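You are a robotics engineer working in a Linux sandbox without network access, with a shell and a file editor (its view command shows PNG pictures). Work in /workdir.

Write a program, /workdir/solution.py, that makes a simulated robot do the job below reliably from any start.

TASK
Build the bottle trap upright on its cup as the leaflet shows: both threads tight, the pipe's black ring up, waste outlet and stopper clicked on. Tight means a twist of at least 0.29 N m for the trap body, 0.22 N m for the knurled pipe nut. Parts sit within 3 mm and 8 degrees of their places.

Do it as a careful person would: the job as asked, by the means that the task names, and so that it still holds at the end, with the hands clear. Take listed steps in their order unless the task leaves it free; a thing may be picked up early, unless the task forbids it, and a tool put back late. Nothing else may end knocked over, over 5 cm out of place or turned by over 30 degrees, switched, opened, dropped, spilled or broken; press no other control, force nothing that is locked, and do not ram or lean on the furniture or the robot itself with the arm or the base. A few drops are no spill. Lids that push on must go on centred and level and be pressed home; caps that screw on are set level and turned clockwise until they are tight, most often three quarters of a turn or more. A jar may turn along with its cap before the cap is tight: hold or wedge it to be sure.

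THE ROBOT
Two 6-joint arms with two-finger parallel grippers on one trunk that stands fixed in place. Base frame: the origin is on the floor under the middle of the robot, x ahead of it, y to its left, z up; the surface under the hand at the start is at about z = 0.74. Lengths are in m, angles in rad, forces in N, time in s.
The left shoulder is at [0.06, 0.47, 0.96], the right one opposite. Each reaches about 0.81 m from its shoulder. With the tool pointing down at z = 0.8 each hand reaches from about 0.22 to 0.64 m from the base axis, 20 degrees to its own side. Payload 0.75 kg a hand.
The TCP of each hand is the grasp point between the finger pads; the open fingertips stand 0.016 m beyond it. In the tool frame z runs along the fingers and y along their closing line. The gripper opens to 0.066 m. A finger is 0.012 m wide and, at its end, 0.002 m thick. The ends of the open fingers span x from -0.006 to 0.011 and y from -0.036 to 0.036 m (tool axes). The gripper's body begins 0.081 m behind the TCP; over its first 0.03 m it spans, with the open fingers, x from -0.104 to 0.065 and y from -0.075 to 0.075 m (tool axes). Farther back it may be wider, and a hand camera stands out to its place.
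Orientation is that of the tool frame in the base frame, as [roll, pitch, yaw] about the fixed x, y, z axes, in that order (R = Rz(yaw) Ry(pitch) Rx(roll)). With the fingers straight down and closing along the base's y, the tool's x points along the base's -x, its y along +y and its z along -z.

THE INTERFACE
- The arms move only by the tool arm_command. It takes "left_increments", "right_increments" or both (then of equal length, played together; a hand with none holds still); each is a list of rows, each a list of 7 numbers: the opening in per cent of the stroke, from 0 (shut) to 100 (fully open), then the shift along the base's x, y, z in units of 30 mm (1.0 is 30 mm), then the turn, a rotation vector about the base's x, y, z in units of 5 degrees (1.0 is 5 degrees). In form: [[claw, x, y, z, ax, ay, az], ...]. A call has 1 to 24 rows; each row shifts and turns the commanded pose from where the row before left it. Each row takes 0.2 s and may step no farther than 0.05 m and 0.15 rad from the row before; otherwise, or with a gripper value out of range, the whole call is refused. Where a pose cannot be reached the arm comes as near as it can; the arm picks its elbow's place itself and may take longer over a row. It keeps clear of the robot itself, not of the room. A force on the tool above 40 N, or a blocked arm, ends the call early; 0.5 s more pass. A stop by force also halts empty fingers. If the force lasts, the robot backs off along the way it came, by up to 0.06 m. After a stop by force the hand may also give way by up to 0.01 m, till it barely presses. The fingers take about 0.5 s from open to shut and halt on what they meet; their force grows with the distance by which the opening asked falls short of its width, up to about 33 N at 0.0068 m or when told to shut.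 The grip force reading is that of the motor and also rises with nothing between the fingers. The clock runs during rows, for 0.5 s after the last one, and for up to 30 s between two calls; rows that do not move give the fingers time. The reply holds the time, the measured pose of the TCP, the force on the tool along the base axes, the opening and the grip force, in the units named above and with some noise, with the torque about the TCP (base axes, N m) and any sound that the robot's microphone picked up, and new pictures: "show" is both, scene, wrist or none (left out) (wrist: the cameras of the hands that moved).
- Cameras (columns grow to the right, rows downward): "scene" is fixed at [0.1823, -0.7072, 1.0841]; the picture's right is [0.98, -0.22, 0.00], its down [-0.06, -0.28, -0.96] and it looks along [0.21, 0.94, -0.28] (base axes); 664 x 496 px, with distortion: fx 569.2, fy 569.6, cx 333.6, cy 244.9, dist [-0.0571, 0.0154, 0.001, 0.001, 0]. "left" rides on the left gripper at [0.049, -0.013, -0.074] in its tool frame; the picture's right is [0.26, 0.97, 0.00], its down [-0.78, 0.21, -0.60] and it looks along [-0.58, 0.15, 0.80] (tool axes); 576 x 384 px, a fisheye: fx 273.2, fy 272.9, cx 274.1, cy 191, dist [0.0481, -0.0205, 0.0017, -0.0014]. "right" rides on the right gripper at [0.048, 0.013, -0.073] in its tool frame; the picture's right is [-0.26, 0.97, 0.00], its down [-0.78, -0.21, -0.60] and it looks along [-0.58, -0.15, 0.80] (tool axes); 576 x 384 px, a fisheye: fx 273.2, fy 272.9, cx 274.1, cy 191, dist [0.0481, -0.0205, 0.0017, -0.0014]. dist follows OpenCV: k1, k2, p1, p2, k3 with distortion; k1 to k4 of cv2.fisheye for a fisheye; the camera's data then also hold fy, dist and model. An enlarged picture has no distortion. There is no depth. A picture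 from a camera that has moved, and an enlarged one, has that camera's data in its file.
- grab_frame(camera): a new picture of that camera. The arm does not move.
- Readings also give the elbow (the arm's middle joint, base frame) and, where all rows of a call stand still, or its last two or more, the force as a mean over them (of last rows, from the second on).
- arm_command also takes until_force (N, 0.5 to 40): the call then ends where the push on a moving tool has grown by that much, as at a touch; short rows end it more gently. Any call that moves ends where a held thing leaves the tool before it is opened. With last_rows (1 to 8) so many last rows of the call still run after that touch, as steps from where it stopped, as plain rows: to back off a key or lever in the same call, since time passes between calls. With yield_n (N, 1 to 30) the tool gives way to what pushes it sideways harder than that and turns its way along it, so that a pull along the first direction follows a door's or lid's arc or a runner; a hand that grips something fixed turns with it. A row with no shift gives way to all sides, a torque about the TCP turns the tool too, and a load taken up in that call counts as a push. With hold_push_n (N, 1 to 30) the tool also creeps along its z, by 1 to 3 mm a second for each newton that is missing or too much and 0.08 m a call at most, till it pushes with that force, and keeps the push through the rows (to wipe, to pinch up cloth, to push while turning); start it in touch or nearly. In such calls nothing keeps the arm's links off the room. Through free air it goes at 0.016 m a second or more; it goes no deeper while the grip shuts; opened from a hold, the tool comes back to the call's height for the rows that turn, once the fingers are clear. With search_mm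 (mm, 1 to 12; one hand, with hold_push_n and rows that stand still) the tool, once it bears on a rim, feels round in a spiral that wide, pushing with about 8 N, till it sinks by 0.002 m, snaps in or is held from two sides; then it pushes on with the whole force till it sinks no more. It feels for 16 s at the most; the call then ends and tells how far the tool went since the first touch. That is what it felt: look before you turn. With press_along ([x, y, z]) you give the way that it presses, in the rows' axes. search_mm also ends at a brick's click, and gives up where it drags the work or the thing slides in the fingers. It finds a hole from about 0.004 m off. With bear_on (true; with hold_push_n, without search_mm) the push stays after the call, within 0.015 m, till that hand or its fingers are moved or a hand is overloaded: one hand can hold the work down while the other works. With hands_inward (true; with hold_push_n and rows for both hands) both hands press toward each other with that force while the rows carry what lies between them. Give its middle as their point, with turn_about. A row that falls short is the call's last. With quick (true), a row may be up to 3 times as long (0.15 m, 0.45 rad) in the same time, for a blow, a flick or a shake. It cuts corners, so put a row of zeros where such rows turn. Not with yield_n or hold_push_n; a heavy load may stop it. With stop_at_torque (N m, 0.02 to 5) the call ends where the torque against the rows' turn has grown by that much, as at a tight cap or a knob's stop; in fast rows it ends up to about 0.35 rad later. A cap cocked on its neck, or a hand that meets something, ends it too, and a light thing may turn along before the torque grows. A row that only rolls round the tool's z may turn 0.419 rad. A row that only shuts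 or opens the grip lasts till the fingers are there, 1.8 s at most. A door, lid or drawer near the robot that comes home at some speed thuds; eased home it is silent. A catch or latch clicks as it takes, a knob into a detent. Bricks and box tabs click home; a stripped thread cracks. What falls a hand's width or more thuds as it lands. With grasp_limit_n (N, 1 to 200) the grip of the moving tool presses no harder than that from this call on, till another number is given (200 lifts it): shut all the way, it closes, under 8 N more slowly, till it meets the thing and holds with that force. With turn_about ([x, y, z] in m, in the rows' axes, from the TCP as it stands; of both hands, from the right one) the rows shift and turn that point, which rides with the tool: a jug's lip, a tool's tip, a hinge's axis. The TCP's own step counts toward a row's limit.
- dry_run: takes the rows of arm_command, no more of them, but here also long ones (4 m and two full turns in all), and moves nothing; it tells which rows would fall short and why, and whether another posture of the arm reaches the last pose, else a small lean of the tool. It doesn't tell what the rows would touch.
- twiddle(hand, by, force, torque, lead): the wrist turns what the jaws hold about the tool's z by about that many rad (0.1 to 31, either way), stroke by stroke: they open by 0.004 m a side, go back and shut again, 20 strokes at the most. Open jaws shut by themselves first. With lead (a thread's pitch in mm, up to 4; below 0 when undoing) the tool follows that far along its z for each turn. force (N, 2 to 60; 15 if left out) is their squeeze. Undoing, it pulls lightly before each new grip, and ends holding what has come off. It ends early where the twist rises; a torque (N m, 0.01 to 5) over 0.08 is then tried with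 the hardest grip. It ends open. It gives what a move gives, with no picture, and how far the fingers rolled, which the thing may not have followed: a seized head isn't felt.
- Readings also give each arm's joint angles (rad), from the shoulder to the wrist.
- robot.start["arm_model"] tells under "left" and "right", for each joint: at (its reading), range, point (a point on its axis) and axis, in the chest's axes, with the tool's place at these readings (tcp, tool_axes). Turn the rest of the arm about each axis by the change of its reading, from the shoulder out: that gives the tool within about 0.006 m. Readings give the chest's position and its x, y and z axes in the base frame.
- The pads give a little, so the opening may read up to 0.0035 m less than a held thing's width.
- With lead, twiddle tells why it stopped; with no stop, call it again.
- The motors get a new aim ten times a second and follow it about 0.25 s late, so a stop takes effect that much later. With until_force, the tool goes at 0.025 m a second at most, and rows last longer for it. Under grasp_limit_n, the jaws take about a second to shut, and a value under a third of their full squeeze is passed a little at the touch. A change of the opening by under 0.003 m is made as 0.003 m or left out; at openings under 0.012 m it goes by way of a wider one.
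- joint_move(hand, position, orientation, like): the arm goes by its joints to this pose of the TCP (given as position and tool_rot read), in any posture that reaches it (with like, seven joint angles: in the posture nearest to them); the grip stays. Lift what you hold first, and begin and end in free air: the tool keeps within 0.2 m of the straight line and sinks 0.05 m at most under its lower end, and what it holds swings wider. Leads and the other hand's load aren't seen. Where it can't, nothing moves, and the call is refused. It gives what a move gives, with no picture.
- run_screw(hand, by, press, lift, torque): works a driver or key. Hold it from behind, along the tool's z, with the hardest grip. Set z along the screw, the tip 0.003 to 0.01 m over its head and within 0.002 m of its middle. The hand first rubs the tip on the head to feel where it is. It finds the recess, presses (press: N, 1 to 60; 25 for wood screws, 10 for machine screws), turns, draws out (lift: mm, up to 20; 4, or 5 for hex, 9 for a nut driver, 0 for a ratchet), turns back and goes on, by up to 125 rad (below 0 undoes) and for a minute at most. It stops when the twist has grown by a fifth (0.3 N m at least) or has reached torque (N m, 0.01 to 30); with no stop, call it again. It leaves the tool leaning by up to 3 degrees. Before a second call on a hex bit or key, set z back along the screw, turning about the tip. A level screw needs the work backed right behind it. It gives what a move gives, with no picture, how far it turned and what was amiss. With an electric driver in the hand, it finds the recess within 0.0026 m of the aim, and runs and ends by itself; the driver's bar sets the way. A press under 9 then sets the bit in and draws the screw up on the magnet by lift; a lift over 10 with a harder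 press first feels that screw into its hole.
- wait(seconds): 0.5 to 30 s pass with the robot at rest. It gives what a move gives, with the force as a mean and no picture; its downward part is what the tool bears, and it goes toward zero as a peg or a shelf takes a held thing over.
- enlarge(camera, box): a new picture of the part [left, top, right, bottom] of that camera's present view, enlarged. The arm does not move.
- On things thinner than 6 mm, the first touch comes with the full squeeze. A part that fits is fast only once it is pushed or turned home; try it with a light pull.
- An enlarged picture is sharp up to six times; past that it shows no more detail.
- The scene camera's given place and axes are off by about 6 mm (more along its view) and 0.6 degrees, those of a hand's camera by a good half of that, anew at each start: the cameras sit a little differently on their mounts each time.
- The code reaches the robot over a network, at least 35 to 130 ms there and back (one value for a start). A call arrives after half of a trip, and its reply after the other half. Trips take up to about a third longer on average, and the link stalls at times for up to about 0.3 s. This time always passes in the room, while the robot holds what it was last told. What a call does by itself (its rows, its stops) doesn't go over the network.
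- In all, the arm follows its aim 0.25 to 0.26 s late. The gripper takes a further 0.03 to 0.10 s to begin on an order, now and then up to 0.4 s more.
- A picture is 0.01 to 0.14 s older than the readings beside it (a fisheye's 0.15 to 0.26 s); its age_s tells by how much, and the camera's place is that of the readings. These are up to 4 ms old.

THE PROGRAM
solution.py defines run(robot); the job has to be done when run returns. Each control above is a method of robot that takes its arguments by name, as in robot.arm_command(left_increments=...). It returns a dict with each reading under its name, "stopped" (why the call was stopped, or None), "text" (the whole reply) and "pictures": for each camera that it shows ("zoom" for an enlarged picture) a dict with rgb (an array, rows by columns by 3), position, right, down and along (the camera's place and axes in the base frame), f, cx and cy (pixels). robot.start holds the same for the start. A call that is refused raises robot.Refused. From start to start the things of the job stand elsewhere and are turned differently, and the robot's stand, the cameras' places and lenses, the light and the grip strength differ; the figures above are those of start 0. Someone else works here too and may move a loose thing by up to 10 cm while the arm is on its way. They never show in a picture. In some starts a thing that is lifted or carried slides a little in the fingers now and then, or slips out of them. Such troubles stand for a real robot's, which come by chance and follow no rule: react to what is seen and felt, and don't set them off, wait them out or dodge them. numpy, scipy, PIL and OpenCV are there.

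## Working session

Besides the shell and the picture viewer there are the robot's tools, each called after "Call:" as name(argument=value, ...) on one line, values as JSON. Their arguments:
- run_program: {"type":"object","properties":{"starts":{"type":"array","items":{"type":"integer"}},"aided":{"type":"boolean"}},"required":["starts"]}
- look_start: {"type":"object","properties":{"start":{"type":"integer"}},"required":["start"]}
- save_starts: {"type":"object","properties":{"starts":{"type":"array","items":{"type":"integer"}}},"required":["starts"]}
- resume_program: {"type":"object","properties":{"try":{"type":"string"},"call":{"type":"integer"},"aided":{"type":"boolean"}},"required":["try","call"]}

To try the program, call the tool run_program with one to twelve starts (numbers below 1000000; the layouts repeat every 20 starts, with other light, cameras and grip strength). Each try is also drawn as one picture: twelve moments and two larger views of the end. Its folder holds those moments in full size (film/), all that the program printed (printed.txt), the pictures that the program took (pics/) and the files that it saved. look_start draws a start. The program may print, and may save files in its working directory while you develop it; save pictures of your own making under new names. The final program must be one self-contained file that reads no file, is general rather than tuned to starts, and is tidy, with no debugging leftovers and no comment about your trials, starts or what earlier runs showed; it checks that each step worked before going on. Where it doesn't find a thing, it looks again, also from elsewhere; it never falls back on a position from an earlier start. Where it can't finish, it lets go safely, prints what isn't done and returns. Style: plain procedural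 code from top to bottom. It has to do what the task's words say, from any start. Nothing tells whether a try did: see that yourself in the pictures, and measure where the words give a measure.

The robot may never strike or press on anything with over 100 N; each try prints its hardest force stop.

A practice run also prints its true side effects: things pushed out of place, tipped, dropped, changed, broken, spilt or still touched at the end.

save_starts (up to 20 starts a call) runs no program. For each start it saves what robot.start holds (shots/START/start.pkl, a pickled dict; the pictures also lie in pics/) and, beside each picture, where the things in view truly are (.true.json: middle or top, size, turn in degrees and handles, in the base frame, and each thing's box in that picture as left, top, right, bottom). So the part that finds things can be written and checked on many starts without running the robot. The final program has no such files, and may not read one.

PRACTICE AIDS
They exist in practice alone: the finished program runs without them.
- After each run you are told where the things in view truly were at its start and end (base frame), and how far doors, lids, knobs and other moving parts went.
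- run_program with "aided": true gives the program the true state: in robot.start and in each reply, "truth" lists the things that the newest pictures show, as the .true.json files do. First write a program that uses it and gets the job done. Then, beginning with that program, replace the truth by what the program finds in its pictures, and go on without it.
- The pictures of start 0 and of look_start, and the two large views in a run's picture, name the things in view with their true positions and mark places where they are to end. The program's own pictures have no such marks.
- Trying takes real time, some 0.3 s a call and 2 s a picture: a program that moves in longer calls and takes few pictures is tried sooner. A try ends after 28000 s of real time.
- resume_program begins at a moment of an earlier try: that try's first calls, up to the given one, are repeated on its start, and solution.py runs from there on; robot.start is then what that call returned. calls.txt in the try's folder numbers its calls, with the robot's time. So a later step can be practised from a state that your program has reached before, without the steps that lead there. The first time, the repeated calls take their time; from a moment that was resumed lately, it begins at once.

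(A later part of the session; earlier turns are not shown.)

```bash
cd /workdir && cat dev/p4_mot.py
```

```text
# Moving the arms


def call(name, **arguments):
    """Use a control of the robot, keep its readings and listen for a click."""
    reply = getattr(state["robot"], name)(**arguments)
    if "left_position" in reply:
        state["reading"] = reply
    if "snap" in str(reply.get("heard")):
        state["snapped"] = True
    return reply


def reading(hand, name):
    return state["reading"][hand + "_" + name]


def set_up_arm(hand):
    """Take over the robot's model of an arm, without its fixed third joint, and of the hand's camera."""
    start = state["robot"].start
    model, chest, picture = start["arm_model"][hand], np.array(start["chest position"]), start["pictures"][hand]
    axes = np.delete(model["axis"], 2, 0)
    tool = Rotation.from_euler("xyz", start[hand + "_tool_rot"]).as_matrix()
    arms[hand] = {
        "home": np.delete(model["at"], 2), "range": np.delete(model["range"], 2, 0),
        "points": np.delete(model["point"], 2, 0) + chest, "axes": axes / np.linalg.norm(axes, axis=1)[:, None],
        "tcp": model["tcp"] + chest, "tool": nearest_rotation(np.transpose(model["tool_axes"])),
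        "spin": np.sign(axes[5] @ model["tool_axes"][2]), "offset": np.zeros(6), "shift": np.zeros(3),
        "lag": np.r_[SAG, FRICTION], "doubt": np.diag([3e-3] * 6 + [1e-3] * 6) ** 2, "opening": WIDE, "held": None, "rows": 0,
        "lens": {"size": picture["rgb"].shape[1::-1], **{key: picture[key] for key in ("model", "dist", "f", "fy", "cx", "cy")}},
        "eye": tool.T @ (np.array(picture["position"]) - start[hand + "_position"]),
        "eye_axes": nearest_rotation(tool.T @ np.transpose([picture["right"], picture["down"], picture["along"]])),
    }


def forward(hand, q):
    """Tool position, tool axes and Jacobian as the robot reckons them at these joint angles."""
    arm = arms[hand]
    rotation, shift, axes, points = np.eye(3), np.zeros(3), [], []
    for point, axis, step in zip(arm["points"], arm["axes"], turn(arm["axes"] * (q - arm["home"])[:, None])):
        axes.append(rotation @ axis)
        points.append(rotation @ point + shift)
        shift = shift + rotation @ (point - step @ point)
        rotation = rotation @ step
    tcp = rotation @ arm["tcp"] + shift
    return tcp, rotation @ arm["tool"], np.vstack([np.cross(axes, tcp - np.array(points)).T, np.transpose(axes)])


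def joints(hand):
    """The joint readings, sharpened by the reading of the tool's pose."""
    q = np.delete(reading(hand, "joint angles"), 2)
    tcp, tool, jacobian = forward(hand, q)
    error = np.r_[reading(hand, "position") - tcp, turn_between(tool, Rotation.from_euler("xyz", reading(hand, "tool_rot")).as_matrix())]
    weighted = jacobian.T * [16, 16, 16, 1, 1, 1]
    return q + np.linalg.solve(weighted @ jacobian + np.eye(6), weighted @ error)


def pose(hand, q=None, point=TCP):
    """Where a point of the tool truly is, the tool's true axes, and the Jacobian of that point."""
    tcp, tool, jacobian = forward(hand, (joints(hand) if q is None else q) + arms[hand]["offset"])
    jacobian[:3] += np.cross(jacobian[3:].T, tool @ point).T
    return tcp + arms[hand]["shift"] + tool @ point, tool, jacobian


def solve(hand, q, point, axis, goal, goal_axis=UP):
    """Joint angles that bring a point and an axis of the tool to their goals, the wrist's roll kept."""
    q = np.array(q, float)
    for _ in range(30):
        at, tool, jacobian = pose(hand, q, point)
        a = np.vstack([jacobian[:3, :5], 0.3 * np.cross(jacobian[3:, :5].T, tool @ axis).T])
        step = np.linalg.solve(a.T @ a + 1e-4 * np.eye(5), a.T @ np.r_[goal - at, 0.3 * (goal_axis - tool @ axis)])
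        q[:5] += step * min(1, 0.4 / (np.abs(step).max() + 1e-12))
        q[2] = max(q[2], 0.2)
        if np.abs(step).max() < 3e-5:
            break
    return q


def lag_terms(hand, q, way):
    lever = np.ones(6)
    lever[1] = -forward(hand, q)[2][2, 1] / 0.45
    return np.hstack([np.diag(lever), np.diag(-way * lever)])


def command_for(hand, q, way=np.zeros(6)):
    """The command under which the joints, moving this way, come to rest at q."""
    return q - lag_terms(hand, q, way) @ arms[hand]["lag"]


def anchor(hand):
    """Make the commanded pose known, which drifts over many rows, by a joint move to where the arm is."""
    q = command_for(hand, joints(hand))
    tcp, tool, _ = forward(hand, q)
    angles = Rotation.from_matrix(tool).as_euler("xyz")
    try:
        call("joint_move", hand=hand, position=tcp.tolist(), orientation=angles.tolist(), like=np.insert(q, 2, 0).tolist())
        arms[hand].update(command=q, rows=0)
    except state["robot"].Refused:
        arms[hand].update(command=q, rows=math.inf)


def play(hand, commands):
    """Send commanded joint angles as rows of tool increments."""
    arm = arms[hand]
    claw = float(np.clip(arm["opening"] / WIDE * 100, 0, 100))
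    rows, reached = [], []
    last = arm["command"]
    before = forward(hand, last)
    for command in commands:
        goal = forward(hand, command)
        count = int(max(np.linalg.norm(goal[0] - before[0]) / 0.04, np.linalg.norm(turn_between(before[1], goal[1])) / 0.14)) + 1
        for k in range(1, count + 1):
            reached.append(last + (command - last) * k / count)
            after = forward(hand, reached[-1])
            rows.append([claw, *((after[0] - before[0]) / 0.03).tolist(), *(np.degrees(turn_between(before[1], after[1])) / 5).tolist()])
            before = after
        last = command
    arm["rows"] += len(rows)
    for first in range(0, len(rows), 24):
        reply = call("arm_command", **{hand + "_increments": rows[first:first + 24]}, show="none")
        arm["command"] = reached[min(first + 24, len(rows)) - 1]
        if reply["stopped"]:
            arm["command"] = joints(hand)
            raise RuntimeError(f"the {hand} arm was stopped: {reply['stopped']}")
        if "out of reach" in reply["text"]:
            anchor(hand)
            raise RuntimeError(f"the {hand} arm cannot reach its goal")


def follow(hand, path, learn=True):
    """Lead the joints along a path, commanding each ahead by its sag and friction, and learn these from where they land."""
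    arm, begin, commands = arms[hand], joints(hand), []
    mark, way = begin, np.zeros(6)
    for q, ahead in zip(path, path[1:] + path[-1:]):
        moving = np.abs(ahead - mark) > 0.001
        mark, way = np.where(moving, q, mark), np.where(moving, np.sign(ahead - mark), way)
        commands.append(command_for(hand, q, way))
    play(hand, commands + commands[-1:])
    now = joints(hand)
    if learn and np.linalg.norm(pose(hand, now)[0] - pose(hand, path[-1])[0]) > 0.016:
        anchor(hand)
        raise RuntimeError(f"the {hand} hand is blocked")
    driven = (way != 0) & ((np.abs(now - begin) > 0.001) | (np.abs(path[-1] - begin) > 0.002))
    if learn and driven.any():
        jacobian = forward(hand, now)[2] / SCATTER[:, None]
        scatter = np.linalg.inv(jacobian.T @ jacobian + np.eye(6) / 0.03 ** 2)
        length = np.abs(now - begin)[:5].max()
        arm["doubt"][:6, :6] += scatter * (0.05 + 4 * length) + np.eye(6) * (0.006 * length) ** 2
        arm["doubt"][6:, 6:] += np.eye(6) * (0.002 * length) ** 2
        terms, noise = lag_terms(hand, now, way)[driven], scatter[driven][:, driven] + np.eye(driven.sum()) * 0.0007 ** 2
        gain = arm["doubt"] @ terms.T @ np.linalg.inv(terms @ arm["doubt"] @ terms.T + noise)
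        arm["lag"] += gain @ np.clip(now - path[-1], -0.02, 0.02)[driven]
        arm["doubt"] -= gain @ terms @ arm["doubt"]


def upright(tilt):
    """The vertical in tool axes when the fingers point outward by this angle."""
    return np.array([-math.sin(tilt), 0, -math.cos(tilt)])


def plan(hand, q, point, axis, goal, roll=None, speed=0.03):
    """Joint angles along a straight way of a point of the tool, starting and ending gently."""
    at, tool, _ = pose(hand, q, point)
    righting = Rotation.align_vectors([UP], [tool @ axis])[0].as_rotvec()
    first_roll = q[5]
    spin = 0 if roll is None else roll * arms[hand]["spin"] - arms[hand]["offset"][5] - q[5]
    count = int(1.5 * max(np.linalg.norm(goal - at) / speed, np.linalg.norm(righting) / 0.1, abs(spin) / 0.13)) + 2
    path = []
    for share in np.arange(1, count + 1) / count:
        share = share * share * (3 - 2 * share)
        place, lean = at + share * (goal - at), turn(share * righting) @ tool @ axis
        q = solve(hand, np.r_[q[:5], first_roll + share * spin], point, axis, place, lean)
        path.append(q)
    if np.linalg.norm(pose(hand, q, point)[0] - goal) > 0.02:
        raise RuntimeError(f"the {hand} arm cannot reach its goal")
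    return path


def move(hand, point, axis, goal, roll=None, speed=0.03, learn=True):
    """Bring a point of the tool straight to its goal, with an axis of the tool upright."""
    follow(hand, plan(hand, joints(hand), point, axis, goal, roll, speed), learn)


def settle(hand, point, axis, goal, within=0.0012, within_height=0.0015, tries=3):
    """Correct the place of a point of the tool until it is near enough."""
    misses = []
    while True:
        error = goal - pose(hand, None, point)[0]
        misses.append(np.linalg.norm(error))
        if len(misses) > 2 and min(misses[-2:]) > 0.004:
            raise RuntimeError(f"the {hand} hand is blocked")
        near = math.hypot(*error[:2]) < within and abs(error[2]) < within_height
        if near or len(misses) > (tries if misses[-1] < 0.003 else tries + 2):
            return
        move(hand, point, axis, goal, speed=0.008)


def retreat(hand, distance):
    at, tool, _ = pose(hand)
    move(hand, TCP, tool.T @ UP, at - tool[:, 2] * distance, speed=0.02)


def withdraw(hand):
    """Draw a hand back along its fingers, or up where it cannot go that way."""
    try:
        retreat(hand, 0.05)
    except RuntimeError:
        at, tool, _ = pose(hand)
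        move(hand, TCP, tool.T @ UP, at + UP * 0.05, speed=0.02)


def set_grip(hand, opening):
    arms[hand]["opening"] = opening
    play(hand, [command_for(hand, joints(hand))] * 5)


def pushing(hand, q, force):
    """The command under which the tool, resting on something at q, presses straight down with this force."""
    at, tool, jacobian = pose(hand, q)
    down = solve(hand, q, TCP, tool.T @ UP, at - UP * 0.01) - q
    return command_for(hand, q, np.where(np.abs(down) > 0.003, np.sign(down), 0)) - force * jacobian[2] / STIFFNESS


def rolled(hand, command, angle):
    return command + np.r_[np.zeros(5), arms[hand]["spin"] * angle]


def other(hand):
    return HANDS[1 - HANDS.index(hand)]


def reach(hand, at):
    return np.linalg.norm(at[..., :2] - arms[hand]["points"][0, :2], axis=-1)


def outward(hand, at):
    return unit(np.r_[(at - arms[hand]["points"][0])[:2], 0])


def pitched(out, tilt):
    """The axes of a tool whose fingers point down and, by this angle, along a level direction."""
    return np.transpose([-out * math.cos(tilt) - UP * math.sin(tilt), np.cross(UP, out), out * math.sin(tilt) - UP * math.cos(tilt)])


def leaning(hand, at, tilt):
    return pitched(outward(hand, at), tilt)


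def bare_hand(gap):
    """Points spread over a hand whose fingers are this far apart, in tool axes."""
    fingers = np.vstack([FINGER, (FINGER[:-4] + FINGER[4:]) / 2]) + [0, gap / 2, 0]
    return np.vstack([HAND_BODY, fingers, fingers * [1, -1, 1]])


def hand_points(hand):
    """Points spread over a hand and what it holds, in tool axes."""
    points, held = [bare_hand(reading(hand, "finger_gap"))], arms[hand]["held"]
    for name, base, axis in solids(held) if held else ():
        radius, height = EXTENTS[name]
        points += [base + z * axis + radius * circle(axis, UP, np.arange(8) * math.pi / 4) for z in np.linspace(0, height, 4)]
    return np.vstack(points)


def clearance(points, obstacles):
    """How far these points keep from the robot's trunk and from some things."""
    gaps = [np.linalg.norm(np.maximum(points[:, ::2] - TRUNK_EDGE, 0), axis=1).min()]
    for name, base, axis in (solid for thing in obstacles for solid in solids(thing)):
        radius, height = EXTENTS[name]
        along = (points - base) @ axis
        sideways = np.linalg.norm(points - base - along[:, None] * axis, axis=1)
        gaps.append(np.hypot(np.maximum(sideways - radius, 0), np.maximum(np.abs(along - height / 2) - height / 2, 0)).min())
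    return min(gaps)


def path_clearance(hand, path):
    """For each pose of a path, how far a hand keeps from the trunk, the table and the things, and how far from the other hand."""
    at, tool, _ = pose(other(hand))
    theirs, own = at + hand_points(other(hand)) @ tool.T, hand_points(hand)
    gaps = []
    for q in path:
        at, tool, _ = pose(hand, q)
        points = at + own @ tool.T
        gaps.append((min(clearance(points, things.values()), points[:, 2].min() - TABLE + 0.005), cdist(points, theirs).min()))
    return np.array(gaps)


def clearest(hand, ways):
    """Follow the first of some paths that is clear, or else the clearest; an idle hand that is in the way makes room."""
    tried = []
    for path in ways:
        gaps = path_clearance(hand, path).min(1)
        tried.append((gaps.min(), path[1:]))
        if gaps.min() > min(0.02, 0.8 * gaps[0], 0.8 * gaps[-1]):
            break
    if not tried:
        raise RuntimeError(f"the {hand} arm cannot reach its goal")
    path = max(tried, key=lambda way: way[0])[1]
    if path_clearance(hand, path)[:, 1].min() < 0.015 and reading(other(hand), "grasp_force") < 5 and not is_parked(other(hand)):
        retreat(other(hand), 0.08)
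        follow(other(hand), plan(other(hand), joints(other(hand)), TCP, upright(0.2), PARKING[other(hand)], 0.0))
    follow(hand, path)


def straight_ways(hand, point, axis, goal, roll):
    """The straight path to a goal, then ever higher ones, as far as they leave the forearm unrolled."""
    q = joints(hand)
    at, tool, _ = pose(hand, q, point)
    for rise in (None, 0.0, 0.015, 0.03, 0.06, 0.1, 0.15):
        path = [q]
        try:
            if rise is not None:
                top = max(at[2], goal[2]) + rise
                path += plan(hand, q, point, tool.T @ UP, np.r_[at[:2], top])
                path += plan(hand, path[-1], point, axis, np.r_[goal[:2], top], roll)
            path += plan(hand, path[-1], point, axis, goal, roll)
        except RuntimeError:
            return
        if np.abs(path)[:, 3].max() < 0.4:
            yield path


def posture(hand, point, goal, tool, near=None):
    """Joint angles, near given ones or with the plainest wrist, that put a point of the tool at a goal with these axes; or None."""
    arm, found = arms[hand], []
    for q in [np.r_[joints(hand)[0], 0.3, 1.5, 0, pitch, 0] for pitch in (1.0, -0.5)] if near is None else [near]:
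        q = solve(hand, q, TCP, UP, goal - tool @ point, tool[:, 2])
        q[5] += arm["spin"] * turn_between(pose(hand, q)[1], tool) @ tool[:, 2]
        q[5] = (q[5] + math.pi) % (2 * math.pi) - math.pi if near is None else q[5]
        at, axes, _ = pose(hand, q, point)
        margin = np.minimum(q - arm["range"][:, 0], arm["range"][:, 1] - q).min()
        there = np.linalg.norm(at - goal) < 0.002 and np.linalg.norm(turn_between(axes, tool)) < 0.02
        if there and margin > (0.2 if near is None else 0.04):
            found.append(q)
    return min(found, key=lambda q: abs(q[3]), default=None)


def sweep(stops, step):
    """A path of joint angles through some stops, resting gently at each."""
    path = stops[:1]
    for first, last in zip(stops, stops[1:]):
        shares = np.linspace(0, 1, int(1.5 * (np.abs(last - first) * [1, 1, 1, 0.5, 0.5, 0.4]).max() / step) + 3)[1:]
        path += [first + share * share * (3 - 2 * share) * (last - first) for share in shares]
    return path


def raised(hand, q, height):
    """A posture with its tool lifted to this height, if it is lower and can be."""
    at, tool, _ = pose(hand, q)
    return posture(hand, TCP, np.r_[at[:2], height], tool, q) if at[2] < height else None


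def joint_ways(hand, goal):
    """The direct path of the joints to a posture, then ever higher ones."""
    q = joints(hand)
    for top in (0, 0.1, 0.15, 0.2, 0.26, 0.32):
        stops = [q, raised(hand, q, TABLE + top), raised(hand, goal, TABLE + top), goal]
        yield sweep([stop for stop in stops if stop is not None], 0.05)


def swing(hand, goal):
    """Take a hand to any posture by its joints, over whatever stands in the way."""
    clearest(hand, joint_ways(hand, goal))


def travel(hand, point, axis, goal, roll=0.0):
    """Like move, but over whatever stands in the straight way."""
    arm = arms[hand]
    if arm["rows"] > 80 and not arm["held"]:
        anchor(hand)
    end = solve(hand, np.r_[joints(hand)[0], 0.3, 1.5, 0, 0.8, roll * arm["spin"] - arm["offset"][5]], point, axis, goal)
    plain = abs(end[3]) < 0.4 and np.linalg.norm(pose(hand, end, point)[0] - goal) < 0.02
    clearest(hand, itertools.chain(straight_ways(hand, point, axis, goal, roll), joint_ways(hand, end) if plain else ()))


def glide(hand, point, goal, tool, learn=True):
    """Bring a point of the tool slowly to a goal nearby, with these tool axes."""
    q = posture(hand, point, goal, tool, joints(hand))
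    if q is None:
        raise RuntimeError(f"the {hand} arm cannot reach its goal")
    follow(hand, sweep([joints(hand), q], 0.02)[1:], learn)


def is_parked(hand):
    return np.linalg.norm(pose(hand)[0] - PARKING[hand]) < 0.02


def park(hand):
    arms[hand]["opening"] = WIDE
    if not is_parked(hand):
        travel(hand, TCP, upright(0.2), PARKING[hand])
```

```bash
cd /workdir && cat dev/p1_geo.py dev/p2_shapes.py dev/p5_see.py
```

```text
"""Build the bottle trap upright on its cup, in the order of the leaflet.

The parts are found by fitting their turned outlines to the pictures of the hand cameras, and the sightings also
calibrate the arms. Each part is centred over the trap by both cameras before it is lowered, and looked at again
once it is let go. The threads are run down by the left hand and tightened by the wrist's torque while the right
hand holds the cup. The outlet and the stopper are pressed until they are heard to click. A part that slips or has
been moved is searched for, stood up if need be, and put on anew.

A thing is a dict of "parts" (the height of each part's foot along the thing's axis), "base" and "axis".
A step raises RuntimeError where it is worth another attempt, and LookupError where it is not.
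"""

import itertools
import math
from collections import Counter

import cv2
import numpy as np
from scipy.spatial import ConvexHull
from scipy.spatial.distance import cdist
from scipy.spatial.transform import Rotation

UP = np.array([0.0, 0.0, 1.0])
HANDS = ("left", "right")
TABLE = 0.74
TRAY_FLOOR = 0.745
TRAY_RIM = 0.751
TRUNK_EDGE = np.array([0.176, 0.835])
WIDE = 0.066
TCP = np.zeros(3)

# The joints' stiffness in N m per rad, first guesses of their sag and friction in rad, and the scatter of a landing.
STIFFNESS = np.array([43.0, 265.0, 227.0, 10.4, 37.0, 10.4])
SAG = np.array([0.0, 16.5, 10.5, 0.0, 0.0, 0.0]) / 1000
FRICTION = np.array([2.5, 12.6, 7.5, 3.6, 4.3, 1.5]) / 1000
SCATTER = np.array([0.00055] * 3 + [0.0022] * 3)

# What is known so far: the robot and its last reply, the arms, the things on the table and their sightings, the things
# that are being searched for, the names of those that may have fallen over, and how often each choice has been tried.
state = {}
arms = {}
things = {}
sightings = []
missing = {}
fallen = set()
attempts = Counter()

# Half cross-sections of the parts as (radius, height, marks) in mm. R marks a rim that shows as an edge,
# S a face that gives a silhouette.
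SECTIONS = {
    "cup": [
        (0, 0, ""), (25.3, 0, ""), (26, 0.8, "RS"), (26, 41.2, ""), (26.9, 41.2, "RS"), (26.9, 44.5, "R"), (22.5, 44.5, "RS"),
        (22.5, 58.9, "R"), (21.5, 60, "R"), (19.4, 60, "R"), (19.4, 40.9, "R"), (21.9, 40.9, ""), (21.9, 4.9, "R"),
        (0, 4.9, ""),
    ],
    "seal": [(23.7, 0, "R"), (26.5, 0, ""), (27.1, 0.4, "RS"), (27.1, 4.8, "R"), (26.6, 5.1, ""), (23.7, 5.1, "R")],
    "washer": [(17.2, 0, "R"), (19.6, 0, ""), (20.1, 0.3, "RS"), (20.1, 5.6, "R"), (19.5, 6.1, ""), (17.2, 6.1, "R")],
    "body": [
        (23.5, 0, ""), (26.8, 0, ""), (27.3, 0.4, "RS"), (27.3, 16.3, "R"), (25.5, 16.3, "S"), (25.5, 60.2, "R"),
        (23, 62.8, ""), (20.4, 62.8, "RS"), (20.4, 75.3, "R"), (19.6, 76.2, "R"), (17.7, 76.2, "R"), (17.7, 61.8, "R"),
        (21, 61.8, ""), (21, 17, ""), (23.5, 17, ""),
    ],
    "spout": [(13.3, 20, ""), (17.1, 20, "S"), (16.9, 56, "R"), (13.3, 56, "R")],
    "pipe": [
        (12.8, 0, ""), (14.8, 0, ""), (16, 0.9, "RS"), (16, 89.2, "RS"), (16, 94.8, "RS"), (16, 98.8, "R"), (14.8, 100, "R"),
        (12.8, 100, "R"),
    ],
    "nut": [(21.6, 0, "R"), (25, 0, "RS"), (25, 18.6, "R"), (23.6, 20.1, "R"), (16.6, 20.1, "R"), (16.6, 16.7, "R"), (21.6, 16.7, "")],
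    "outlet": [
        (17, 0, "R"), (20.1, 0, "R"), (20.5, 0.4, "S"), (20.5, 37.3, "R"), (29, 37.3, "RS"), (29, 38.7, "R"), (27.8, 40, "R"),
        (18.4, 40, "R"), (17.1, 36.9, "R"), (17.1, 17.1, ""), (11.8, 17.1, "R"), (11.8, 14.2, "R"), (17, 14.2, ""),
    ],
    "sieve": [
        (0, 0, ""), (15.3, 0, ""), (16.2, 1.2, "RS"), (16.2, 10.8, "R"), (12.3, 10.8, "R"), (12.3, 2, ""), (4.5, 2, "S"),
        (4.5, 32.8, "R"), (3.5, 33.9, "R"), (0, 33.9, ""),
    ],
    "stopper": [
        (0, 8, ""), (5, 8, ""), (6, 0, "R"), (11.4, 0, "R"), (11.9, 1.1, "S"), (11.9, 8, "R"), (26.3, 8, "R"),
        (26.9, 8.7, "S"), (26.9, 14.8, "RS"), (22.4, 16.6, "S"), (16.1, 17.8, "S"), (9, 18.7, "S"), (0, 19, ""),
    ],
}
PROFILES = {name: np.array([corner[:2] for corner in section]) / 1000 for name, section in SECTIONS.items()}
EXTENTS = {name: profile.max(0) for name, profile in PROFILES.items()}
SPOUT_HEIGHT = 0.04
TRAY_HALF = np.array([0.14, 0.095])

# The colour of a part on circles of its skin, given as (radius, height) in mm.
COLOURS = {
    "seal": ("black", [(27.3, 2.5), (25.3, 5.3)]),
    "washer": ("blue", [(20.3, 3), (18.6, 6.3)]),
    "pipe": ("black", [(16.2, 92)]),
    "sieve": ("green", [(4.7, 30), (14.3, 11), (14.3, -0.2)]),
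}

# Boxes that make up a hand behind its fingers, as ranges of x, y and z in tool axes: the two cameras, the rail and the wrist.
HAND_BOXES = (
    ((49, 68), (-25, 25), (-90, -68)), ((-104, -25), (-25, 25), (-140, -100)),
    ((-18, 18), (-77, 77), (-103, -81)), ((-25, 25), (-25, 25), (-230, -130)),
)
HAND_BODY = np.vstack([
    np.stack(np.meshgrid(*(np.linspace(low, high, (high - low) // 26 + 2) for low, high in box)), -1).reshape(-1, 3) for box in HAND_BOXES
]) / 1000

# How each part is held: by which hand, the point of the tool that goes to the part's axis, its height on the part,
# the opening round the part before and after, and the opening read in the grip. Rings are taken by their wall.
GRIPS = {
    "body": {"hand": "left", "point": (0, 0, 0.016), "height": 0.0655, "open": WIDE, "gap": 0.039},
    "washer": {"hand": "left", "point": (0.0034, -0.01855, 0.016), "height": 0.0025, "open": 0.016, "gap": 0.003},
    "seal": {"hand": "left", "point": (0.0034, -0.0252, 0.016), "height": 0.002, "open": 0.016, "gap": 0.0036},
    "cup": {"hand": "left", "point": (0.0034, 0, 0.016), "height": 0.049, "open": WIDE, "gap": 0.044},
    "sieve": {"hand": "right", "point": (0.0034, 0, 0.011), "height": 0.029, "open": 0.02, "gap": 0.008},
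    "nut": {"hand": "right", "point": (0.0034, 0, 0.010), "height": 0.012, "open": WIDE, "gap": 0.0486},
    "outlet": {"hand": "right", "point": (0.0034, 0, 0.008), "height": 0.038, "open": WIDE, "gap": 0.056},
    "pipe": {"hand": "right", "point": (0.0034, 0, 0.010), "height": 0.045, "open": WIDE, "gap": 0.030},
    "stopper": {"hand": "right", "point": (0.0034, 0, 0.010), "height": 0.011, "open": WIDE, "gap": 0.0525},
}

# The tilts in degrees at which a part that has fallen may lie, and where it can then be pinched: by a hand that comes
# from the side of its top or of its foot, at which height, and how wide it is there.
RESTS = {
    "cup": (90, 180), "body": (92, 152, 180), "pipe": (90, 180), "nut": (90, 180),
    "outlet": (77, 180), "sieve": (90, 118), "stopper": (28, 90, 180),
}
PINCHES = {
    "cup": (("top", 0.030, 0.052), ("foot", 0.020, 0.052)),
    "body": (("top", 0.072, 0.041), ("foot", 0.010, 0.0545)),
    "pipe": (("top", 0.055, 0.032), ("foot", 0.045, 0.032), ("top", 0.075, 0.032), ("foot", 0.025, 0.032), ("top", 0.035, 0.032)),
    "nut": (("top", 0.011, 0.050), ("foot", 0.009, 0.050)),
    "outlet": (("top", 0.038, 0.058), ("foot", 0.018, 0.041)),
    "sieve": (("top", 0.007, 0.0324), ("foot", 0.005, 0.0324)),
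    "stopper": (("top", 0.012, 0.0538), ("foot", 0.011, 0.0538)),
}
RINGS = ("seal", "washer")
PINCH_POINT = np.array([0.0034, 0, 0.011])

# The heights at which the parts stand at first, how far each arm works from its shoulder, the spots of the table
# round which each hand looks for things, and where it waits.
FLOORS = {**dict.fromkeys(GRIPS, TRAY_FLOOR), "cup": TABLE, "seal": TABLE + 0.013, "washer": TABLE + 0.013}
REACH = {"left": 0.6, "right": 0.72}
SURVEY = {
    "left": ((0.32, 0.36), (0.30, 0.18), (0.45, 0.42), (0.45, 0.12), (0.42, 0.28)),
    "right": ((0.31, -0.1), (0.31, 0.06), (0.45, -0.05), (0.30, -0.22), (0.45, -0.2)),
}
PARKING = {"left": np.array([0.3, 0.3, 1.02]), "right": np.array([0.3, -0.24, 1.02])}

# The right hand holds the cup against the twist from the side, low and tilted.
HOLD_POINT = np.array([0.0034, 0, 0.013])
HOLD_TILT = math.radians(61)
HOLD_HEIGHT = 0.036

# Heights of each part's foot above the table: where it must be centred to go on, where it is let go, where it comes
# to rest and how much higher it may stay, and where it ends once it is screwed or clicked home. The rings are let go
# with the fingertips just over the mouth.
FITS_AT = {
    "seal": {"mouth": 0.060, "release": None, "rest": 0.0446, "slack": 0.008, "home": 0.0446},
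    "body": {"mouth": 0.060, "release": 0.0555, "rest": 0.0555, "slack": 0.0025, "home": 0.050},
    "pipe": {"mouth": 0.126, "release": 0.090, "rest": 0.069, "slack": 0.003, "home": 0.069},
    "washer": {"mouth": 0.169, "release": None, "rest": 0.126, "slack": 0.02, "home": 0.126},
    "nut": {"mouth": 0.152, "release": 0.124, "rest": 0.122, "slack": 0.004, "home": 0.1159},
    "outlet": {"mouth": 0.169, "release": 0.158, "rest": 0.156, "slack": 0.003, "home": 0.155},
    "sieve": {"mouth": 0.195, "release": 0.176, "rest": 0.1722, "slack": 0.003, "home": 0.1722},
    "stopper": {"mouth": 0.206, "release": 0.2005, "rest": 0.199, "slack": 0.003, "home": 0.198},
}

# For the threads: the twist they need, and the fingertips' height on the part that is turned and the opening there.
THREADS = {"body": {"twist": 0.29, "height": 0.0655, "gap": 0.039}, "nut": {"twist": 0.22, "height": 0.007, "gap": 0.0484}}
PITCH = 0.002
STROKE = 5.8
TIPS = np.array([0.0, 0.0, 0.016])
TIP_MIDDLE = np.array([0.0034, 0.0, 0.016])

# The opening with which the fingertips press on the parts that click.
CLICKS = {"outlet": 0.045, "stopper": 0.012}


# Finding things


def placed(thing, origin, axes):
    """A thing given in a frame, in the frame in which that one has this origin and these axes."""
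    spout = thing.get("spout")
    return {**thing, "base": origin + axes @ thing["base"], "axis": axes @ thing["axis"], "spout": None if spout is None else axes @ spout}


def in_tool(hand, thing):
    at, tool, _ = pose(hand)
    return placed(thing, -tool.T @ at, tool.T)


def in_room(hand, thing):
    return placed(thing, *pose(hand)[:2])


def standing(name, base):
    return {"parts": {name: 0.0}, "base": base, "axis": UP}


def hand_view(hand, picture, q=None):
    """A hand's picture with the true place of its camera and of the fingers that may hide something in it."""
    fingers = []
    for owner in (other(hand), hand):
        at, tool, _ = pose(owner, q if owner == hand else None)
        fingers += [(at + side * tool[:, 1] * reading(owner, "finger_gap") / 2, tool * [1, side, 1]) for side in (-1, 1)]
    return make_view(picture, at + tool @ arms[hand]["eye"], tool @ arms[hand]["eye_axes"], fingers)


def look_at(hand, centre, radius):
    """An enlarged view of a ball in the room from a hand's camera."""
    at, tool, _ = pose(hand)
    lens = {**arms[hand]["lens"], "at": at + tool @ arms[hand]["eye"], "axes": tool @ arms[hand]["eye_axes"]}
    half = int(np.clip(lens["f"] * math.atan(radius / np.linalg.norm(centre - lens["at"])), 40, 150))
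    u, v = np.clip(project(lens, centre), half, np.array(lens["size"]) - half).astype(int).tolist()
    return hand_view(hand, call("enlarge", camera=hand, box=[u - half, v - half, u + half, v + half])["pictures"]["zoom"])


def look(hand, thing, margin):
    return look_at(hand, middle_of(thing), math.hypot(height_of(thing) / 2, 0.028) + margin)


def calibrate_mount(hand):
    """Learn where a hand's camera sits from the fingers in its picture."""
    picture = call("enlarge", camera=hand, box=[140, 60, 420, 340])["pictures"]["zoom"]
    eye, match = find_mount(picture, arms[hand]["eye"], arms[hand]["eye_axes"], reading(hand, "finger_gap"))
    if match > 0.7:
        arms[hand]["eye"] = eye


def calibrate_joints():
    """Fit the offsets of the joint readings so that all sightings of standing parts agree, upright and at their heights."""
    marks = sorted({sighting["mark"] for sighting in sightings})
    spread = np.array(([0.03, 0.015, 0.015, 0.05, 0.04, 0.05] + [0.004, 0.004, 0.002]) * 2)
    places = np.zeros((len(marks), 2))
    for round_ in range(4):
        rows = [np.eye(18, 18 + 2 * len(marks)) / spread[:, None]]
        errors = [-np.concatenate([arms[hand][key] for hand in HANDS for key in ("offset", "shift")]) / spread]
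        for sighting in sightings:
            at, tool, jacobian = pose(sighting["hand"], sighting["q"], sighting["point"])
            axis, first, mark = tool @ sighting["axis"], 9 * HANDS.index(sighting["hand"]), marks.index(sighting["mark"])
            row = np.zeros((5, 18 + 2 * len(marks)))
            row[:3, first:first + 9] = np.hstack([jacobian[:3], np.eye(3)])
            row[3:, first:first + 6] = np.cross(jacobian[3:].T, axis).T[:2]
            row[:2, 18 + 2 * mark:20 + 2 * mark] = -np.eye(2)
            error = (np.r_[places[mark], sighting["height"], 0, 0] - np.r_[at, axis[:2]]) / sighting["spread"]
            weight = 1 / np.sqrt(1 + (error / 2.5) ** 2) if round_ else np.ones(5)
            rows.append(row * (weight / sighting["spread"])[:, None])
            errors.append(error * weight)
        step = np.linalg.lstsq(np.vstack(rows), np.concatenate(errors), rcond=None)[0]
        places += step[18:].reshape(-1, 2)
        for hand, part in zip(HANDS, (step[:9], step[9:18])):
            arms[hand]["offset"] += part[:6]
            arms[hand]["shift"] += part[6:]


def note(hand, name, found, same):
    """Keep the place of a thing, and learn the arms' offsets from it if it stands; same tells that it has not moved meanwhile."""
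    local, height = in_tool(hand, found), height_of(found)
    point = local["base"] + height * local["axis"]
    distance = np.linalg.norm(point - arms[hand]["eye"])
    mark = things[name]["seen"]["mark"] if same and "seen" in things[name] else len(sightings)
    aside, up, lean = 0.0003 + 0.005 * distance, (0.0006 if name == "cup" else 0.0015) + 0.008 * distance, 0.005 if height > 0.03 else 0.01
    sighting = {
        "hand": hand, "q": joints(hand), "local": local, "point": point, "axis": local["axis"], "mark": mark,
        "height": FLOORS[name] + height, "spread": np.array([aside, aside, up, lean, lean]),
    }
    things[name] = {"parts": found["parts"], "seen": sighting}
    if name not in fallen and abs(found["base"][2] - FLOORS[name]) < 0.035:
        sightings.append(sighting)
        calibrate_joints()
    for key, thing in things.items():
        if "seen" in thing:
            now = placed(thing["seen"]["local"], *pose(thing["seen"]["hand"], thing["seen"]["q"])[:2])
            axis = now["axis"] if key in fallen and now["axis"][2] < 0.995 else UP
            thing.update(base=middle_of(now) - axis * height_of(now) / 2, axis=axis, spout=now["spout"])


def is_credible(found):
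    """Whether a fit is good enough to be the thing itself. One that has no colour to tell it by must stand at the right
    height, and less is asked of one that lies where the thing was last seen."""
    name = name_of(found)
    if name not in fallen and name not in COLOURS and abs(found["base"][2] - FLOORS[name]) > 0.012:
        return False
    credit = 0.07 * (name in things and np.linalg.norm(found["base"] - things[name]["base"]) < 0.005)
    if len(found["parts"]) > 1:
        return found["match"] + credit > 0.5
    if name in fallen:
        return found["match"] + credit > 0.5 and found["all round"] + credit > 0.54
    return found["match"] + credit > {"body": 0.55, "nut": 0.52}.get(name, 0.65)


def recognise(hand, name, guess, span, lying=False):
    """A thing as a hand's camera sees it near a guess, or lying there in any pose; None if it is not there."""
    view, lean = look(hand, guess, span), 0.015 if len(guess["parts"]) > 1 and is_upright(guess) else 0.05
    neighbours = [thing for key, thing in things.items() if key != name and np.linalg.norm(thing["base"] - guess["base"]) < 0.12]
    if lying:
        fits = lying_fits(view, guess["parts"], middle_of(guess), neighbours)
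    else:
        fits = [fit(view, guess, neighbours, span, min(span, 0.024), lean, 26)]
    return max((found for found in fits if is_credible(found) and colour_fits(view, found, neighbours)), key=evidence, default=None)


def see(hand, name, span=0.012, still=0.01):
    """Look at a thing where it was last seen; gives how far off it is, or None if it is not there."""
    guess = things[name]
    found = recognise(hand, name, guess, span)
    if found is None:
        return None
    off = np.linalg.norm(found["base"] - guess["base"])
    note(hand, name, found, off < still)
    return off


def overlook(hand, spot):
    """Take a hand to where its camera has a wide view round a spot on the table, and take a picture."""
    spot = np.r_[spot[:2], TABLE]
    back = max(np.clip(reach(hand, spot) - 0.25, -0.05, 0.17), reach(hand, spot) - 0.58)
    travel(hand, TCP, upright(math.atan((back + 0.065) / 0.34) - 0.27), spot - outward(hand, spot) * back + UP * 0.28)
    return call("grab_frame", camera=hand)["pictures"][hand]


def known_clouds(view, others):
    """Clouds of points that cover some things and the rims of the trays."""
    clouds = [part_edges(*solid, view["at"], 0.004)[0] for thing in others for solid in solids(thing)]
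    for middle, axes in state.get("trays", ()):
        corners = middle + np.array([[1, 1], [1, -1], [-1, -1], [-1, 1]]) * TRAY_HALF @ axes
        for rim in np.linspace(corners, np.roll(corners, 1, 0), 8, axis=1):
            clouds += [rim[k:k + 2] for k in range(7)]
    return clouds


def search(hand, picture, name, parts, spot):
    """Find a thing in a wide picture that a hand has just taken, and make sure of it by an enlarged one."""
    view, others, lying = hand_view(hand, picture), [thing for key, thing in things.items() if key != name], name in fallen
    if lying:
        guesses = candidates(view, lying_poses(parts, rest_tilts(parts)), spot, 0.2, 0.2, known_clouds(view, others))
        guesses = [guess for guess in guesses if any(reach(owner, middle_of(guess)) < REACH[owner] + 0.02 for owner in HANDS)]
    else:
        guesses = candidates(view, [{"parts": parts, "base": UP * FLOORS[name], "axis": UP}], spot, 0.28, 0.25)
    taken, tries = [middle_of(thing) - view["at"] for thing in others], 4 if lying else 3
    for guess in guesses:
        ray = middle_of(guess) - view["at"]
        if tries and all(np.linalg.norm(np.cross(unit(ray), known)) > 0.028 for known in taken):
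            found = recognise(hand, name, guess, 0.035 if lying else 0.022, lying)
            if found is not None:
                note(hand, name, found, False)
                return True
            taken.append(ray)
            tries -= 1
    return False


def new_angle(key):
    """A small step aside, a different one for each search but the first, so that no search repeats the views of another."""
    attempts[key] += 1
    return 0.04 * (attempts[key] > 1) * heading(2.4 * attempts[key] - 2.4)[:2]


def find_again(hand, thing):
    """Search for a thing that is not where it was, first round its last place; if it is not seen standing, it may have fallen over."""
    name = name_of(thing)
    things.pop(name, None)
    missing[name] = thing
    eyes = [eye for eye in (hand, other(hand)) if not arms[eye]["held"]]
    for wide in (True, True) if name in fallen else (False, True, True):
        aside = new_angle(name)
        spots = thing["base"][:2] + aside + np.array([[0, 0], [-0.06, 0.08], [-0.06, -0.08], [0.08, 0]])
        places = [(eye, spot) for spot in spots for eye in [eye for eye in eyes if reach(eye, spot) < 0.75][:1]]
        places += [(eye, spot + aside) for eye in eyes for spot in SURVEY[eye] if wide]
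        for eye, spot in places:
            if search(eye, overlook(eye, spot), name, thing["parts"], spot):
                del missing[name]
                return
        fallen.add(name)
    raise LookupError(f"the {name} is not to be found")


def survey():
    """Find all parts and both trays, and tie the two arms together by the cup; each new attempt looks from other places."""
    things.clear()
    sightings.clear()
    aside, shots = new_angle("survey"), {}
    for hand in HANDS:
        names, shots[hand] = [name for name in GRIPS if GRIPS[name]["hand"] == hand], []
        for count, spot in enumerate(SURVEY[hand] + aside):
            if count >= 2 and all(name in things for name in names):
                break
            picture = overlook(hand, spot)
            shots[hand].append((picture, joints(hand)))
            for name in names:
                if name not in things and (name != "cup" or "body" in things):
                    search(hand, picture, name, {name: 0.0}, spot)
                elif name in things and name != "cup" and count == 1:
                    if in_sight(hand_view(hand, picture), things[name]["base"] + 0.03 * np.eye(3), []).all():
                        see(hand, name, 0.02, 0.03)
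        unseen = [name for name in names if name not in things]
        if unseen:
            fallen.update(unseen if attempts["survey"] > 1 else ())
            raise RuntimeError(f"the {unseen[0]} is not to be found")
    for hand in HANDS:
        overlook(hand, things["cup"]["base"])
    for hand in HANDS:
        if see(hand, "cup", 0.03, 0.05) is None:
            raise RuntimeError("the cup is not seen by both hands")
    state["homes"] = {name: np.r_[thing["base"][:2], FLOORS[name]] for name, thing in things.items()}
    loads = {hand: [things[name]["base"] for name in GRIPS if GRIPS[name]["hand"] == hand and name != "cup"] for hand in HANDS}
    state["trays"] = [find_tray([hand_view(hand, *shot) for shot in shots[hand]], np.mean(loads[hand], 0)) for hand in HANDS]
    return True
```

```bash
cd /workdir && ls runs/047_start7 | head -20; ls runs/047_start7/film; grep -n "survey\|trays\|homes" runs/047_start7/trace.txt | head; sed -n 1,60p runs/047_start7/trace.txt | cut -c1-170 | grep fit | head -20; ls shots | head -30
```

```text
calls.txt
ck_0004_survey_.pkl
ck_0042_add_seal.pkl
ck_0094_add_body.pkl
ck_0114_add_body.pkl
ck_0128_add_body.pkl
film
film.png
log.pkl
pics
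printed.txt
solution.py
trace.txt
00_0s.png
01_19s.png
02_44s.png
03_64s.png
04_87s.png
05_104s.png
06_133s.png
07_164s.png
08_198s.png
09_254s.png
10_343s.png
11_387s.png
3:   4 CHECKPOINT survey_ 4
4:   4 > survey() t=2.4 real=6
58:  42 < survey True
   7     fit body base [314.2 399.6 767.8] moved [-8.8  0.6 22.8] axis [-0.2 -1.6] m 0.41 [body [507.2 469.5 745. ] yaw -91.0 tilt 0 @7]
   8     fit body base [455.3 250.3 733.3] moved [ 14.3  -8.7 -11.7] axis [-4.   2.3] m 0.50 [body [507.2 469.5 745. ] yaw -91.0 tilt 0 @8]
   9     fit body base [376.8 469.5 703.8] moved [ 17.8   8.5 -41.2] axis [2.  1.7] m 0.24 [body [507.2 469.5 745. ] yaw -91.0 tilt 0 @9]
  10     fit washer base [390.7 482.6 750.1] moved [ 1.7  1.6 -2.9] axis [0.5 1.6] m 0.89 [washer [398. 488. 753.] yaw -91.0 tilt 0 @10]
  11     fit seal base [344.6 415.5 753.3] moved [1.6 0.5 0.3] axis [1.5 0.2] m 0.82 [seal [346. 410. 753.] yaw -91.0 tilt 0 @11]
  14     fit body base [335.   34.1 758.4] moved [-8.  11.1 13.4] axis [1.8 0.7] m 0.34 sp -57/-91.0 [body [507.2 469.5 745. ] yaw -91.0 tilt 0 @14]
  15     fit body base [510.4 476.9 745.2] moved [ 1.4 -0.1  0.2] axis [-0.2  0.2] m 0.74 sp -89/-91.0 [body [507.2 469.5 745. ] yaw -91.0 tilt 0 @15]
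  16   fit washer base [400.  495.3 751.9] moved [ 0.9 -0.4 -2.1] axis [-0.3 -0.3] m 0.91 [washer [398. 488. 753.] yaw -91.0 tilt 0 @16]
  17   fit seal base [347.7 415.8 752.9] moved [-0.5 -0.9 -0.8] axis [ 0.1 -0. ] m 0.87 [seal [346. 410. 753.] yaw -91.0 tilt 0 @17]
  18     fit cup base [325.   57.1 737.9] moved [ 4.  -1.9 -2.1] axis [-1.6  3.5] m 0.39 [cup [458. 254. 740.] yaw -92.0 tilt 0 @18]
  19     fit cup base [351.6  11.4 754.2] moved [-5.4 12.4 14.2] axis [0.2 1. ] m 0.33 [cup [458. 254. 740.] yaw -92.0 tilt 0 @19]
  20     fit cup base [374.1 484.2 721.4] moved [ 15.1  15.2 -18.6] axis [3.  1.2] m 0.29 [cup [458. 254. 740.] yaw -92.0 tilt 0 @20]
  23     fit cup base [461.5 262.4 737.7] moved [ 0.5 -0.6 -2.3] axis [ 0.2 -0.1] m 0.82 [cup [458. 254. 740.] yaw -92.0 tilt 0 @23]
  26     fit sieve base [413.9  34.5 739.5] moved [ 4.9  9.5 -5.5] axis [0.9 0.4] m 0.89 [sieve [416.  40. 745.] yaw -80.0 tilt 0 @26]
  27     fit nut base [336.4  23.9 746. ] moved [1.4 2.9 1. ] axis [-0.  -0.2] m 0.86 [nut [333.  25. 745.] yaw -80.0 tilt 0 @27]
  28     fit outlet base [474.6 -37.8 745.7] moved [-0.4  3.2  0.7] axis [0.  0.1] m 0.84 [outlet [471. -37. 745.] yaw -80.0 tilt 0 @28]
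  29     fit pipe base [504.6  55.1 745.6] moved [3.6 6.1 0.6] axis [-0.2 -0.1] m 0.86 [pipe [500.  55. 745.] yaw -80.0 tilt 0 @29]
  30     fit stopper base [380.3 -55.3 747.2] moved [11.3 13.7  2.2] axis [0.1 0.1] m 0.88 [stopper [377. -54. 745.] yaw -80.0 tilt 0 @30]
  33   fit sieve base [419.8  37.2 745.4] moved [ 0.1 -1.   0.9] axis [0.1 0.1] m 0.87 [sieve [416.  40. 745.] yaw -80.0 tilt 0 @33]
  34   fit nut base [336.9  21.9 745.5] moved [-0.3 -1.8  0.7] axis [-0.1  0. ] m 0.83 [nut [333.  25. 745.] yaw -80.0 tilt 0 @34]
0
1
10
11
12
13
14
15
16
17
18
19
2
3
4
5
6
7
8
9
```

```bash
cd /workdir && cat dev/dbg.py; cat dev/e29.py; cat dev/e28.py; cat dev/mk.sh; cat dev/ed.py
```

```text
import pickle,copy,base64,time,traceback
np.set_printoptions(precision=1, suppress=True, linewidth=220)
TRUE={'cup':'trap cup','seal':'cup seal','washer':'pipe washer','body':'trap body','pipe':'inlet pipe','nut':'knurled pipe nut','outlet':'waste outlet','sieve':'hair sieve','stopper':'mushroom stopper'}
LOG=[]; FITS=[]; MOVES=[]; TRACE=[]; DEV={'n':0,'truth':{},'t0':time.time(),'depth':0}; _call=call; _fit=fit; _follow=follow
def log(*a): TRACE.append(f"{DEV['n']:4d} "+'  '*DEV['depth']+' '.join(str(x) for x in a))
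def call(name, **kw):
    r=_call(name, **kw); DEV['n']+=1
    LOG.append(dict(n=DEV['n'],name=name,kw=kw,r={k:v for k,v in r.items() if k not in('pictures','text')},cmd={h:arms[h].get('command') for h in arms}))
    if r.get('truth'): DEV['truth'].update({t['name']:{**t,'n':DEV['n']} for t in r['truth']})
    if r['stopped']: log('STOP',r['stopped'])
    extra=[l for l in r['text'].split('\n') if l and not l.startswith(('left_','right_','t:','chest','left joints','right joints','stops so far')) and name not in('enlarge','grab_frame')]
    if extra: log('TEXT',extra)
    return r
def true_base(n):
    t=DEV['truth'].get(TRUE[n])
    if t is None: return np.zeros(3)
    y=np.radians(t['yaw']); return np.array([*t['centre'][:2],t['foot_top_z'][0]])-heading(y)*0.0135*(n=='body')
def truth_of(n):
    t=DEV['truth'].get(TRUE[n]); return '' if t is None else f"[{n} {true_base(n)*1e3} yaw {t['yaw']} tilt {t['tilt']} @{t['n']}]"
def slim(t): return {k:v for k,v in t.items() if k!='seen'}
def fit(view,thing,others=(),*a,**kw):
    if a[-1:]==(0.15,): return _fit(view,thing,others,*a,**kw)
    t=_fit(view,thing,others,*a,**kw); v={k:w for k,w in view.items() if k not in('smooth','rgb')}
    v['rgb']=FITS[-1]['view']['rgb'] if FITS and FITS[-1]['n']==DEV['n'] else cv2.imencode('.jpg',view['rgb'],[1,93])[1].tobytes()
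    FITS.append(dict(n=DEV['n'],view=v,guess=slim(thing),thing=slim(t),others=[slim(o) for o in others],a=a,kw=kw)); n=list(t['parts'])
    log(f"fit {n[0]}{'+'+n[-1] if len(n)>1 else ''} base {t['base']*1e3} moved {(t['base']-thing['base'])*1e3} axis {np.degrees(t['axis'][:2]) if t['axis'][2]>0.95 else 'T%.0f/%.0f'%(np.degrees(np.arccos(np.clip(t['axis'][2],-1,1))),np.degrees(np.arctan2(t['axis'][1],t['axis'][0])))} m {t['match']:.2f}"+('' if t.get('spout') is None else f" sp {np.degrees(np.arctan2(t['spout'][1],t['spout'][0])):.0f}/{DEV['truth'].get('trap body',{}).get('yaw')}"),truth_of(n[0]))
    return t
def follow(hand,path,learn=True):
    b=joints(hand); lag=arms[hand]['lag'].copy(); c0=arms[hand]['command'].copy(); _follow(hand,path,learn); err=pose(hand)[0]-pose(hand,path[-1])[0]
    MOVES.append(dict(n=DEV['n'],hand=hand,begin=b,path=np.array(path),now=joints(hand),lag=lag,cmd0=c0,cmd=arms[hand]['command'].copy(),learn=learn,held=arms[hand].get('held') is not None,err=err))
    log(f"{hand} -> {pose(hand)[0]*1e3} rows {len(path)} err {err*1e3} q {np.degrees(joints(hand)).round()} F {reading(hand,'force')}")
def rep(h,tag=''):
    p,R,_=pose(h); log(f"{tag} {h} tcp={p*1e3} lag={((joints(h)-arms[h]['command'])*1e3).round(0)} F={reading(h,'force')} M={reading(h,'moment')} gap={reading(h,'finger_gap')} grip={reading(h,'grasp_force')}")
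def brief(x):
    if isinstance(x,np.ndarray): return str(x*1e3) if x.size<=3 else 'array'
    if isinstance(x,dict): return '{'+'+'.join(x['parts'])+'}' if 'parts' in x else '{}'
    if isinstance(x,(tuple,list)): return '('+', '.join(brief(y) for y in x)+')'
    return f'{x:.4f}' if isinstance(x,float) else str(x)
def checkpoint(name):
    log('CHECKPOINT',name,DEV['n'])
    pickle.dump(dict(dev={**DEV,'depth':0},state={k:v for k,v in state.items() if k not in('robot','reading')},reading={k:v for k,v in state['reading'].items() if k!='pictures'},arms=arms,sightings=sightings,things=things,fallen=fallen),open(f"ck_{DEV['n']:04d}_{name}.pkl",'wb'))
def traced(name,after=None,ck=False):
    if name not in globals(): return
    f=globals()[name]
    def g(*a,**k):
        if ck and DEV['depth']==0: checkpoint(name+'_'+'_'.join(x for x in a if isinstance(x,str)))
        log(f"> {name}{brief(a)} t={state.get('reading',{}).get('t')} real={time.time()-DEV['t0']:.0f}"); DEV['depth']+=1
        try: r=f(*a,**k)
        except Exception as e: log('EXC',repr(e), traceback.format_exc() if type(e) not in (RuntimeError,LookupError) else ''); raise
        finally: DEV['depth']-=1
        if r is not None: log(f'< {name}',brief(r))
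        if after: after(*a)
        return r
    globals()[name]=g
def show_things(*a):
    for n,t in things.items(): log(f"   {n} {t['base']*1e3} err {(t['base']-true_base(n))*1e3}")
    for h in HANDS: log('   offsets',h,np.degrees(arms[h]['offset']),arms[h]['shift']*1e3)
def save():
    open('trace.txt','w').write('\n'.join(TRACE)+'\n')
    pickle.dump(dict(log=LOG,moves=MOVES,fits=FITS,arms=arms,sightings=sightings,things=things,trays=state.get('trays')),open('log.pkl','wb'))
def restore(robot):
    d=pickle.loads(base64.b64decode(RESUME)); state.update(d['state'],robot=robot,reading=d['reading']); arms.update(d['arms']); sightings[:]=d['sightings']; things.update(d['things']); fallen.update(d.get('fallen',())); DEV.update(d['dev'],t0=time.time())
traced('survey',show_things,True)
for name in ('shift_trap','add','screw','press'): traced(name,None,True)
traced('park')
for name in ('find_again','search','choose_site','take','set_on','gauge','seated','tighten','grip_top','hold_cup','watch','inspect','best_angle','recover','calibrate_mount','find_trap','approach','put_down','twist','thread_left','run_down','aim_spout','free_roll','clear_hands','make_room','best_pinch','pinch','setting_pose','set_down','swing','find_askew','stroke_down','is_handy','withdraw'): traced(name)
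_play=play
def play(h,cs):
    _play(h,cs)
    if len(cs)==4 and np.allclose(cs[0],cs[3]): rep(h,'step')
_set_grip=set_grip
def set_grip(h,o):
    _set_grip(h,o); rep(h,f'grip {o}')
_run=globals().get('run')
def run(robot):
    try: (main if 'main' in globals() else _run)(robot)
    except Exception as e: log(traceback.format_exc()); print('CRASH',repr(e)[:100])
    finally: save(); print('real',round(time.time()-DEV['t0']))

_set_on=set_on; PLAN={}
def set_on(name):
    if name not in PLAN: return _set_on(name)
    PLAN.pop(name); rng=DEV['rng']; hand=GRIPS[name]['hand']; trap=things['cup']
    away=unit((in_room(hand,arms[hand]['held'])['base']-trap['base'])*[1,1,0])
    foot=trap['base']+UP*(height_of(trap)+0.02)+away*rng.uniform(0.006,0.022)
    log('DROP',name,foot*1e3,(foot-trap['base'])*1e3); carry(hand,foot); set_grip(hand,arms[hand]['grip']['open']); call('wait',seconds=1)
    raise RuntimeError('dropped by the harness')
def main(robot):
    rng=DEV['rng']=np.random.default_rng(int(abs(robot.start['left_position'][0]*1e4+robot.start['right_position'][1]*1e7)))
    for n in ['body','pipe',str(rng.choice(['nut','outlet'])),str(rng.choice(['sieve','stopper']))]: PLAN[n]=1
    print(list(PLAN)); _run(robot)

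def main(robot):
    restore(robot)
    for step in [(add,'sieve'),(add,'stopper'),(press,'stopper')]: achieve(*step)
    clear_hands()
#!/bin/bash
# mk.sh [-r checkpoint.pkl] extra files...   (p1..p6 always first)
cd /workdir; R=""; if [ "$1" = "-r" ]; then R=$2; shift; shift; fi
cat dev/p1_geo.py dev/p2_shapes.py dev/p3_vis.py dev/p4_mot.py dev/p5_see.py dev/p6_job.py "$@" > solution.py
if [ -n "$R" ]; then echo "RESUME='$(base64 -w0 $R)'" >> solution.py; python3 -c "import pickle;print('resume at call',pickle.load(open('$R','rb'))['dev']['n'])"; fi
python3 -m py_compile solution.py
def sub(f,a,b,n=1):
    f='/workdir/dev/'+{'1':'p1_geo','2':'p2_shapes','3':'p3_vis','4':'p4_mot','5':'p5_see','6':'p6_job','d':'dbg'}.get(str(f),str(f))+'.py'
    s=open(f).read(); assert s.count(a)>=1,(f,a); assert n==0 or s.count(a)==n,(f,a,s.count(a)); open(f,'w').write(s.replace(a,b))
def redef(f,name,new):
    import re
    f='/workdir/dev/'+{'1':'p1_geo','2':'p2_shapes','3':'p3_vis','4':'p4_mot','5':'p5_see','6':'p6_job','d':'dbg'}.get(str(f),str(f))+'.py'
    s=open(f).read(); a=s.index(f'\ndef {name}(')+1; m=re.search(r'\n\n\n(?=\S)',s[a:]); b=a+m.start()+1 if m else len(s)
    open(f,'w').write(s[:a]+new.strip('\n')+'\n'+s[b:] if new.strip() else s[:a].rstrip('\n')+'\n'+s[b:])
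```

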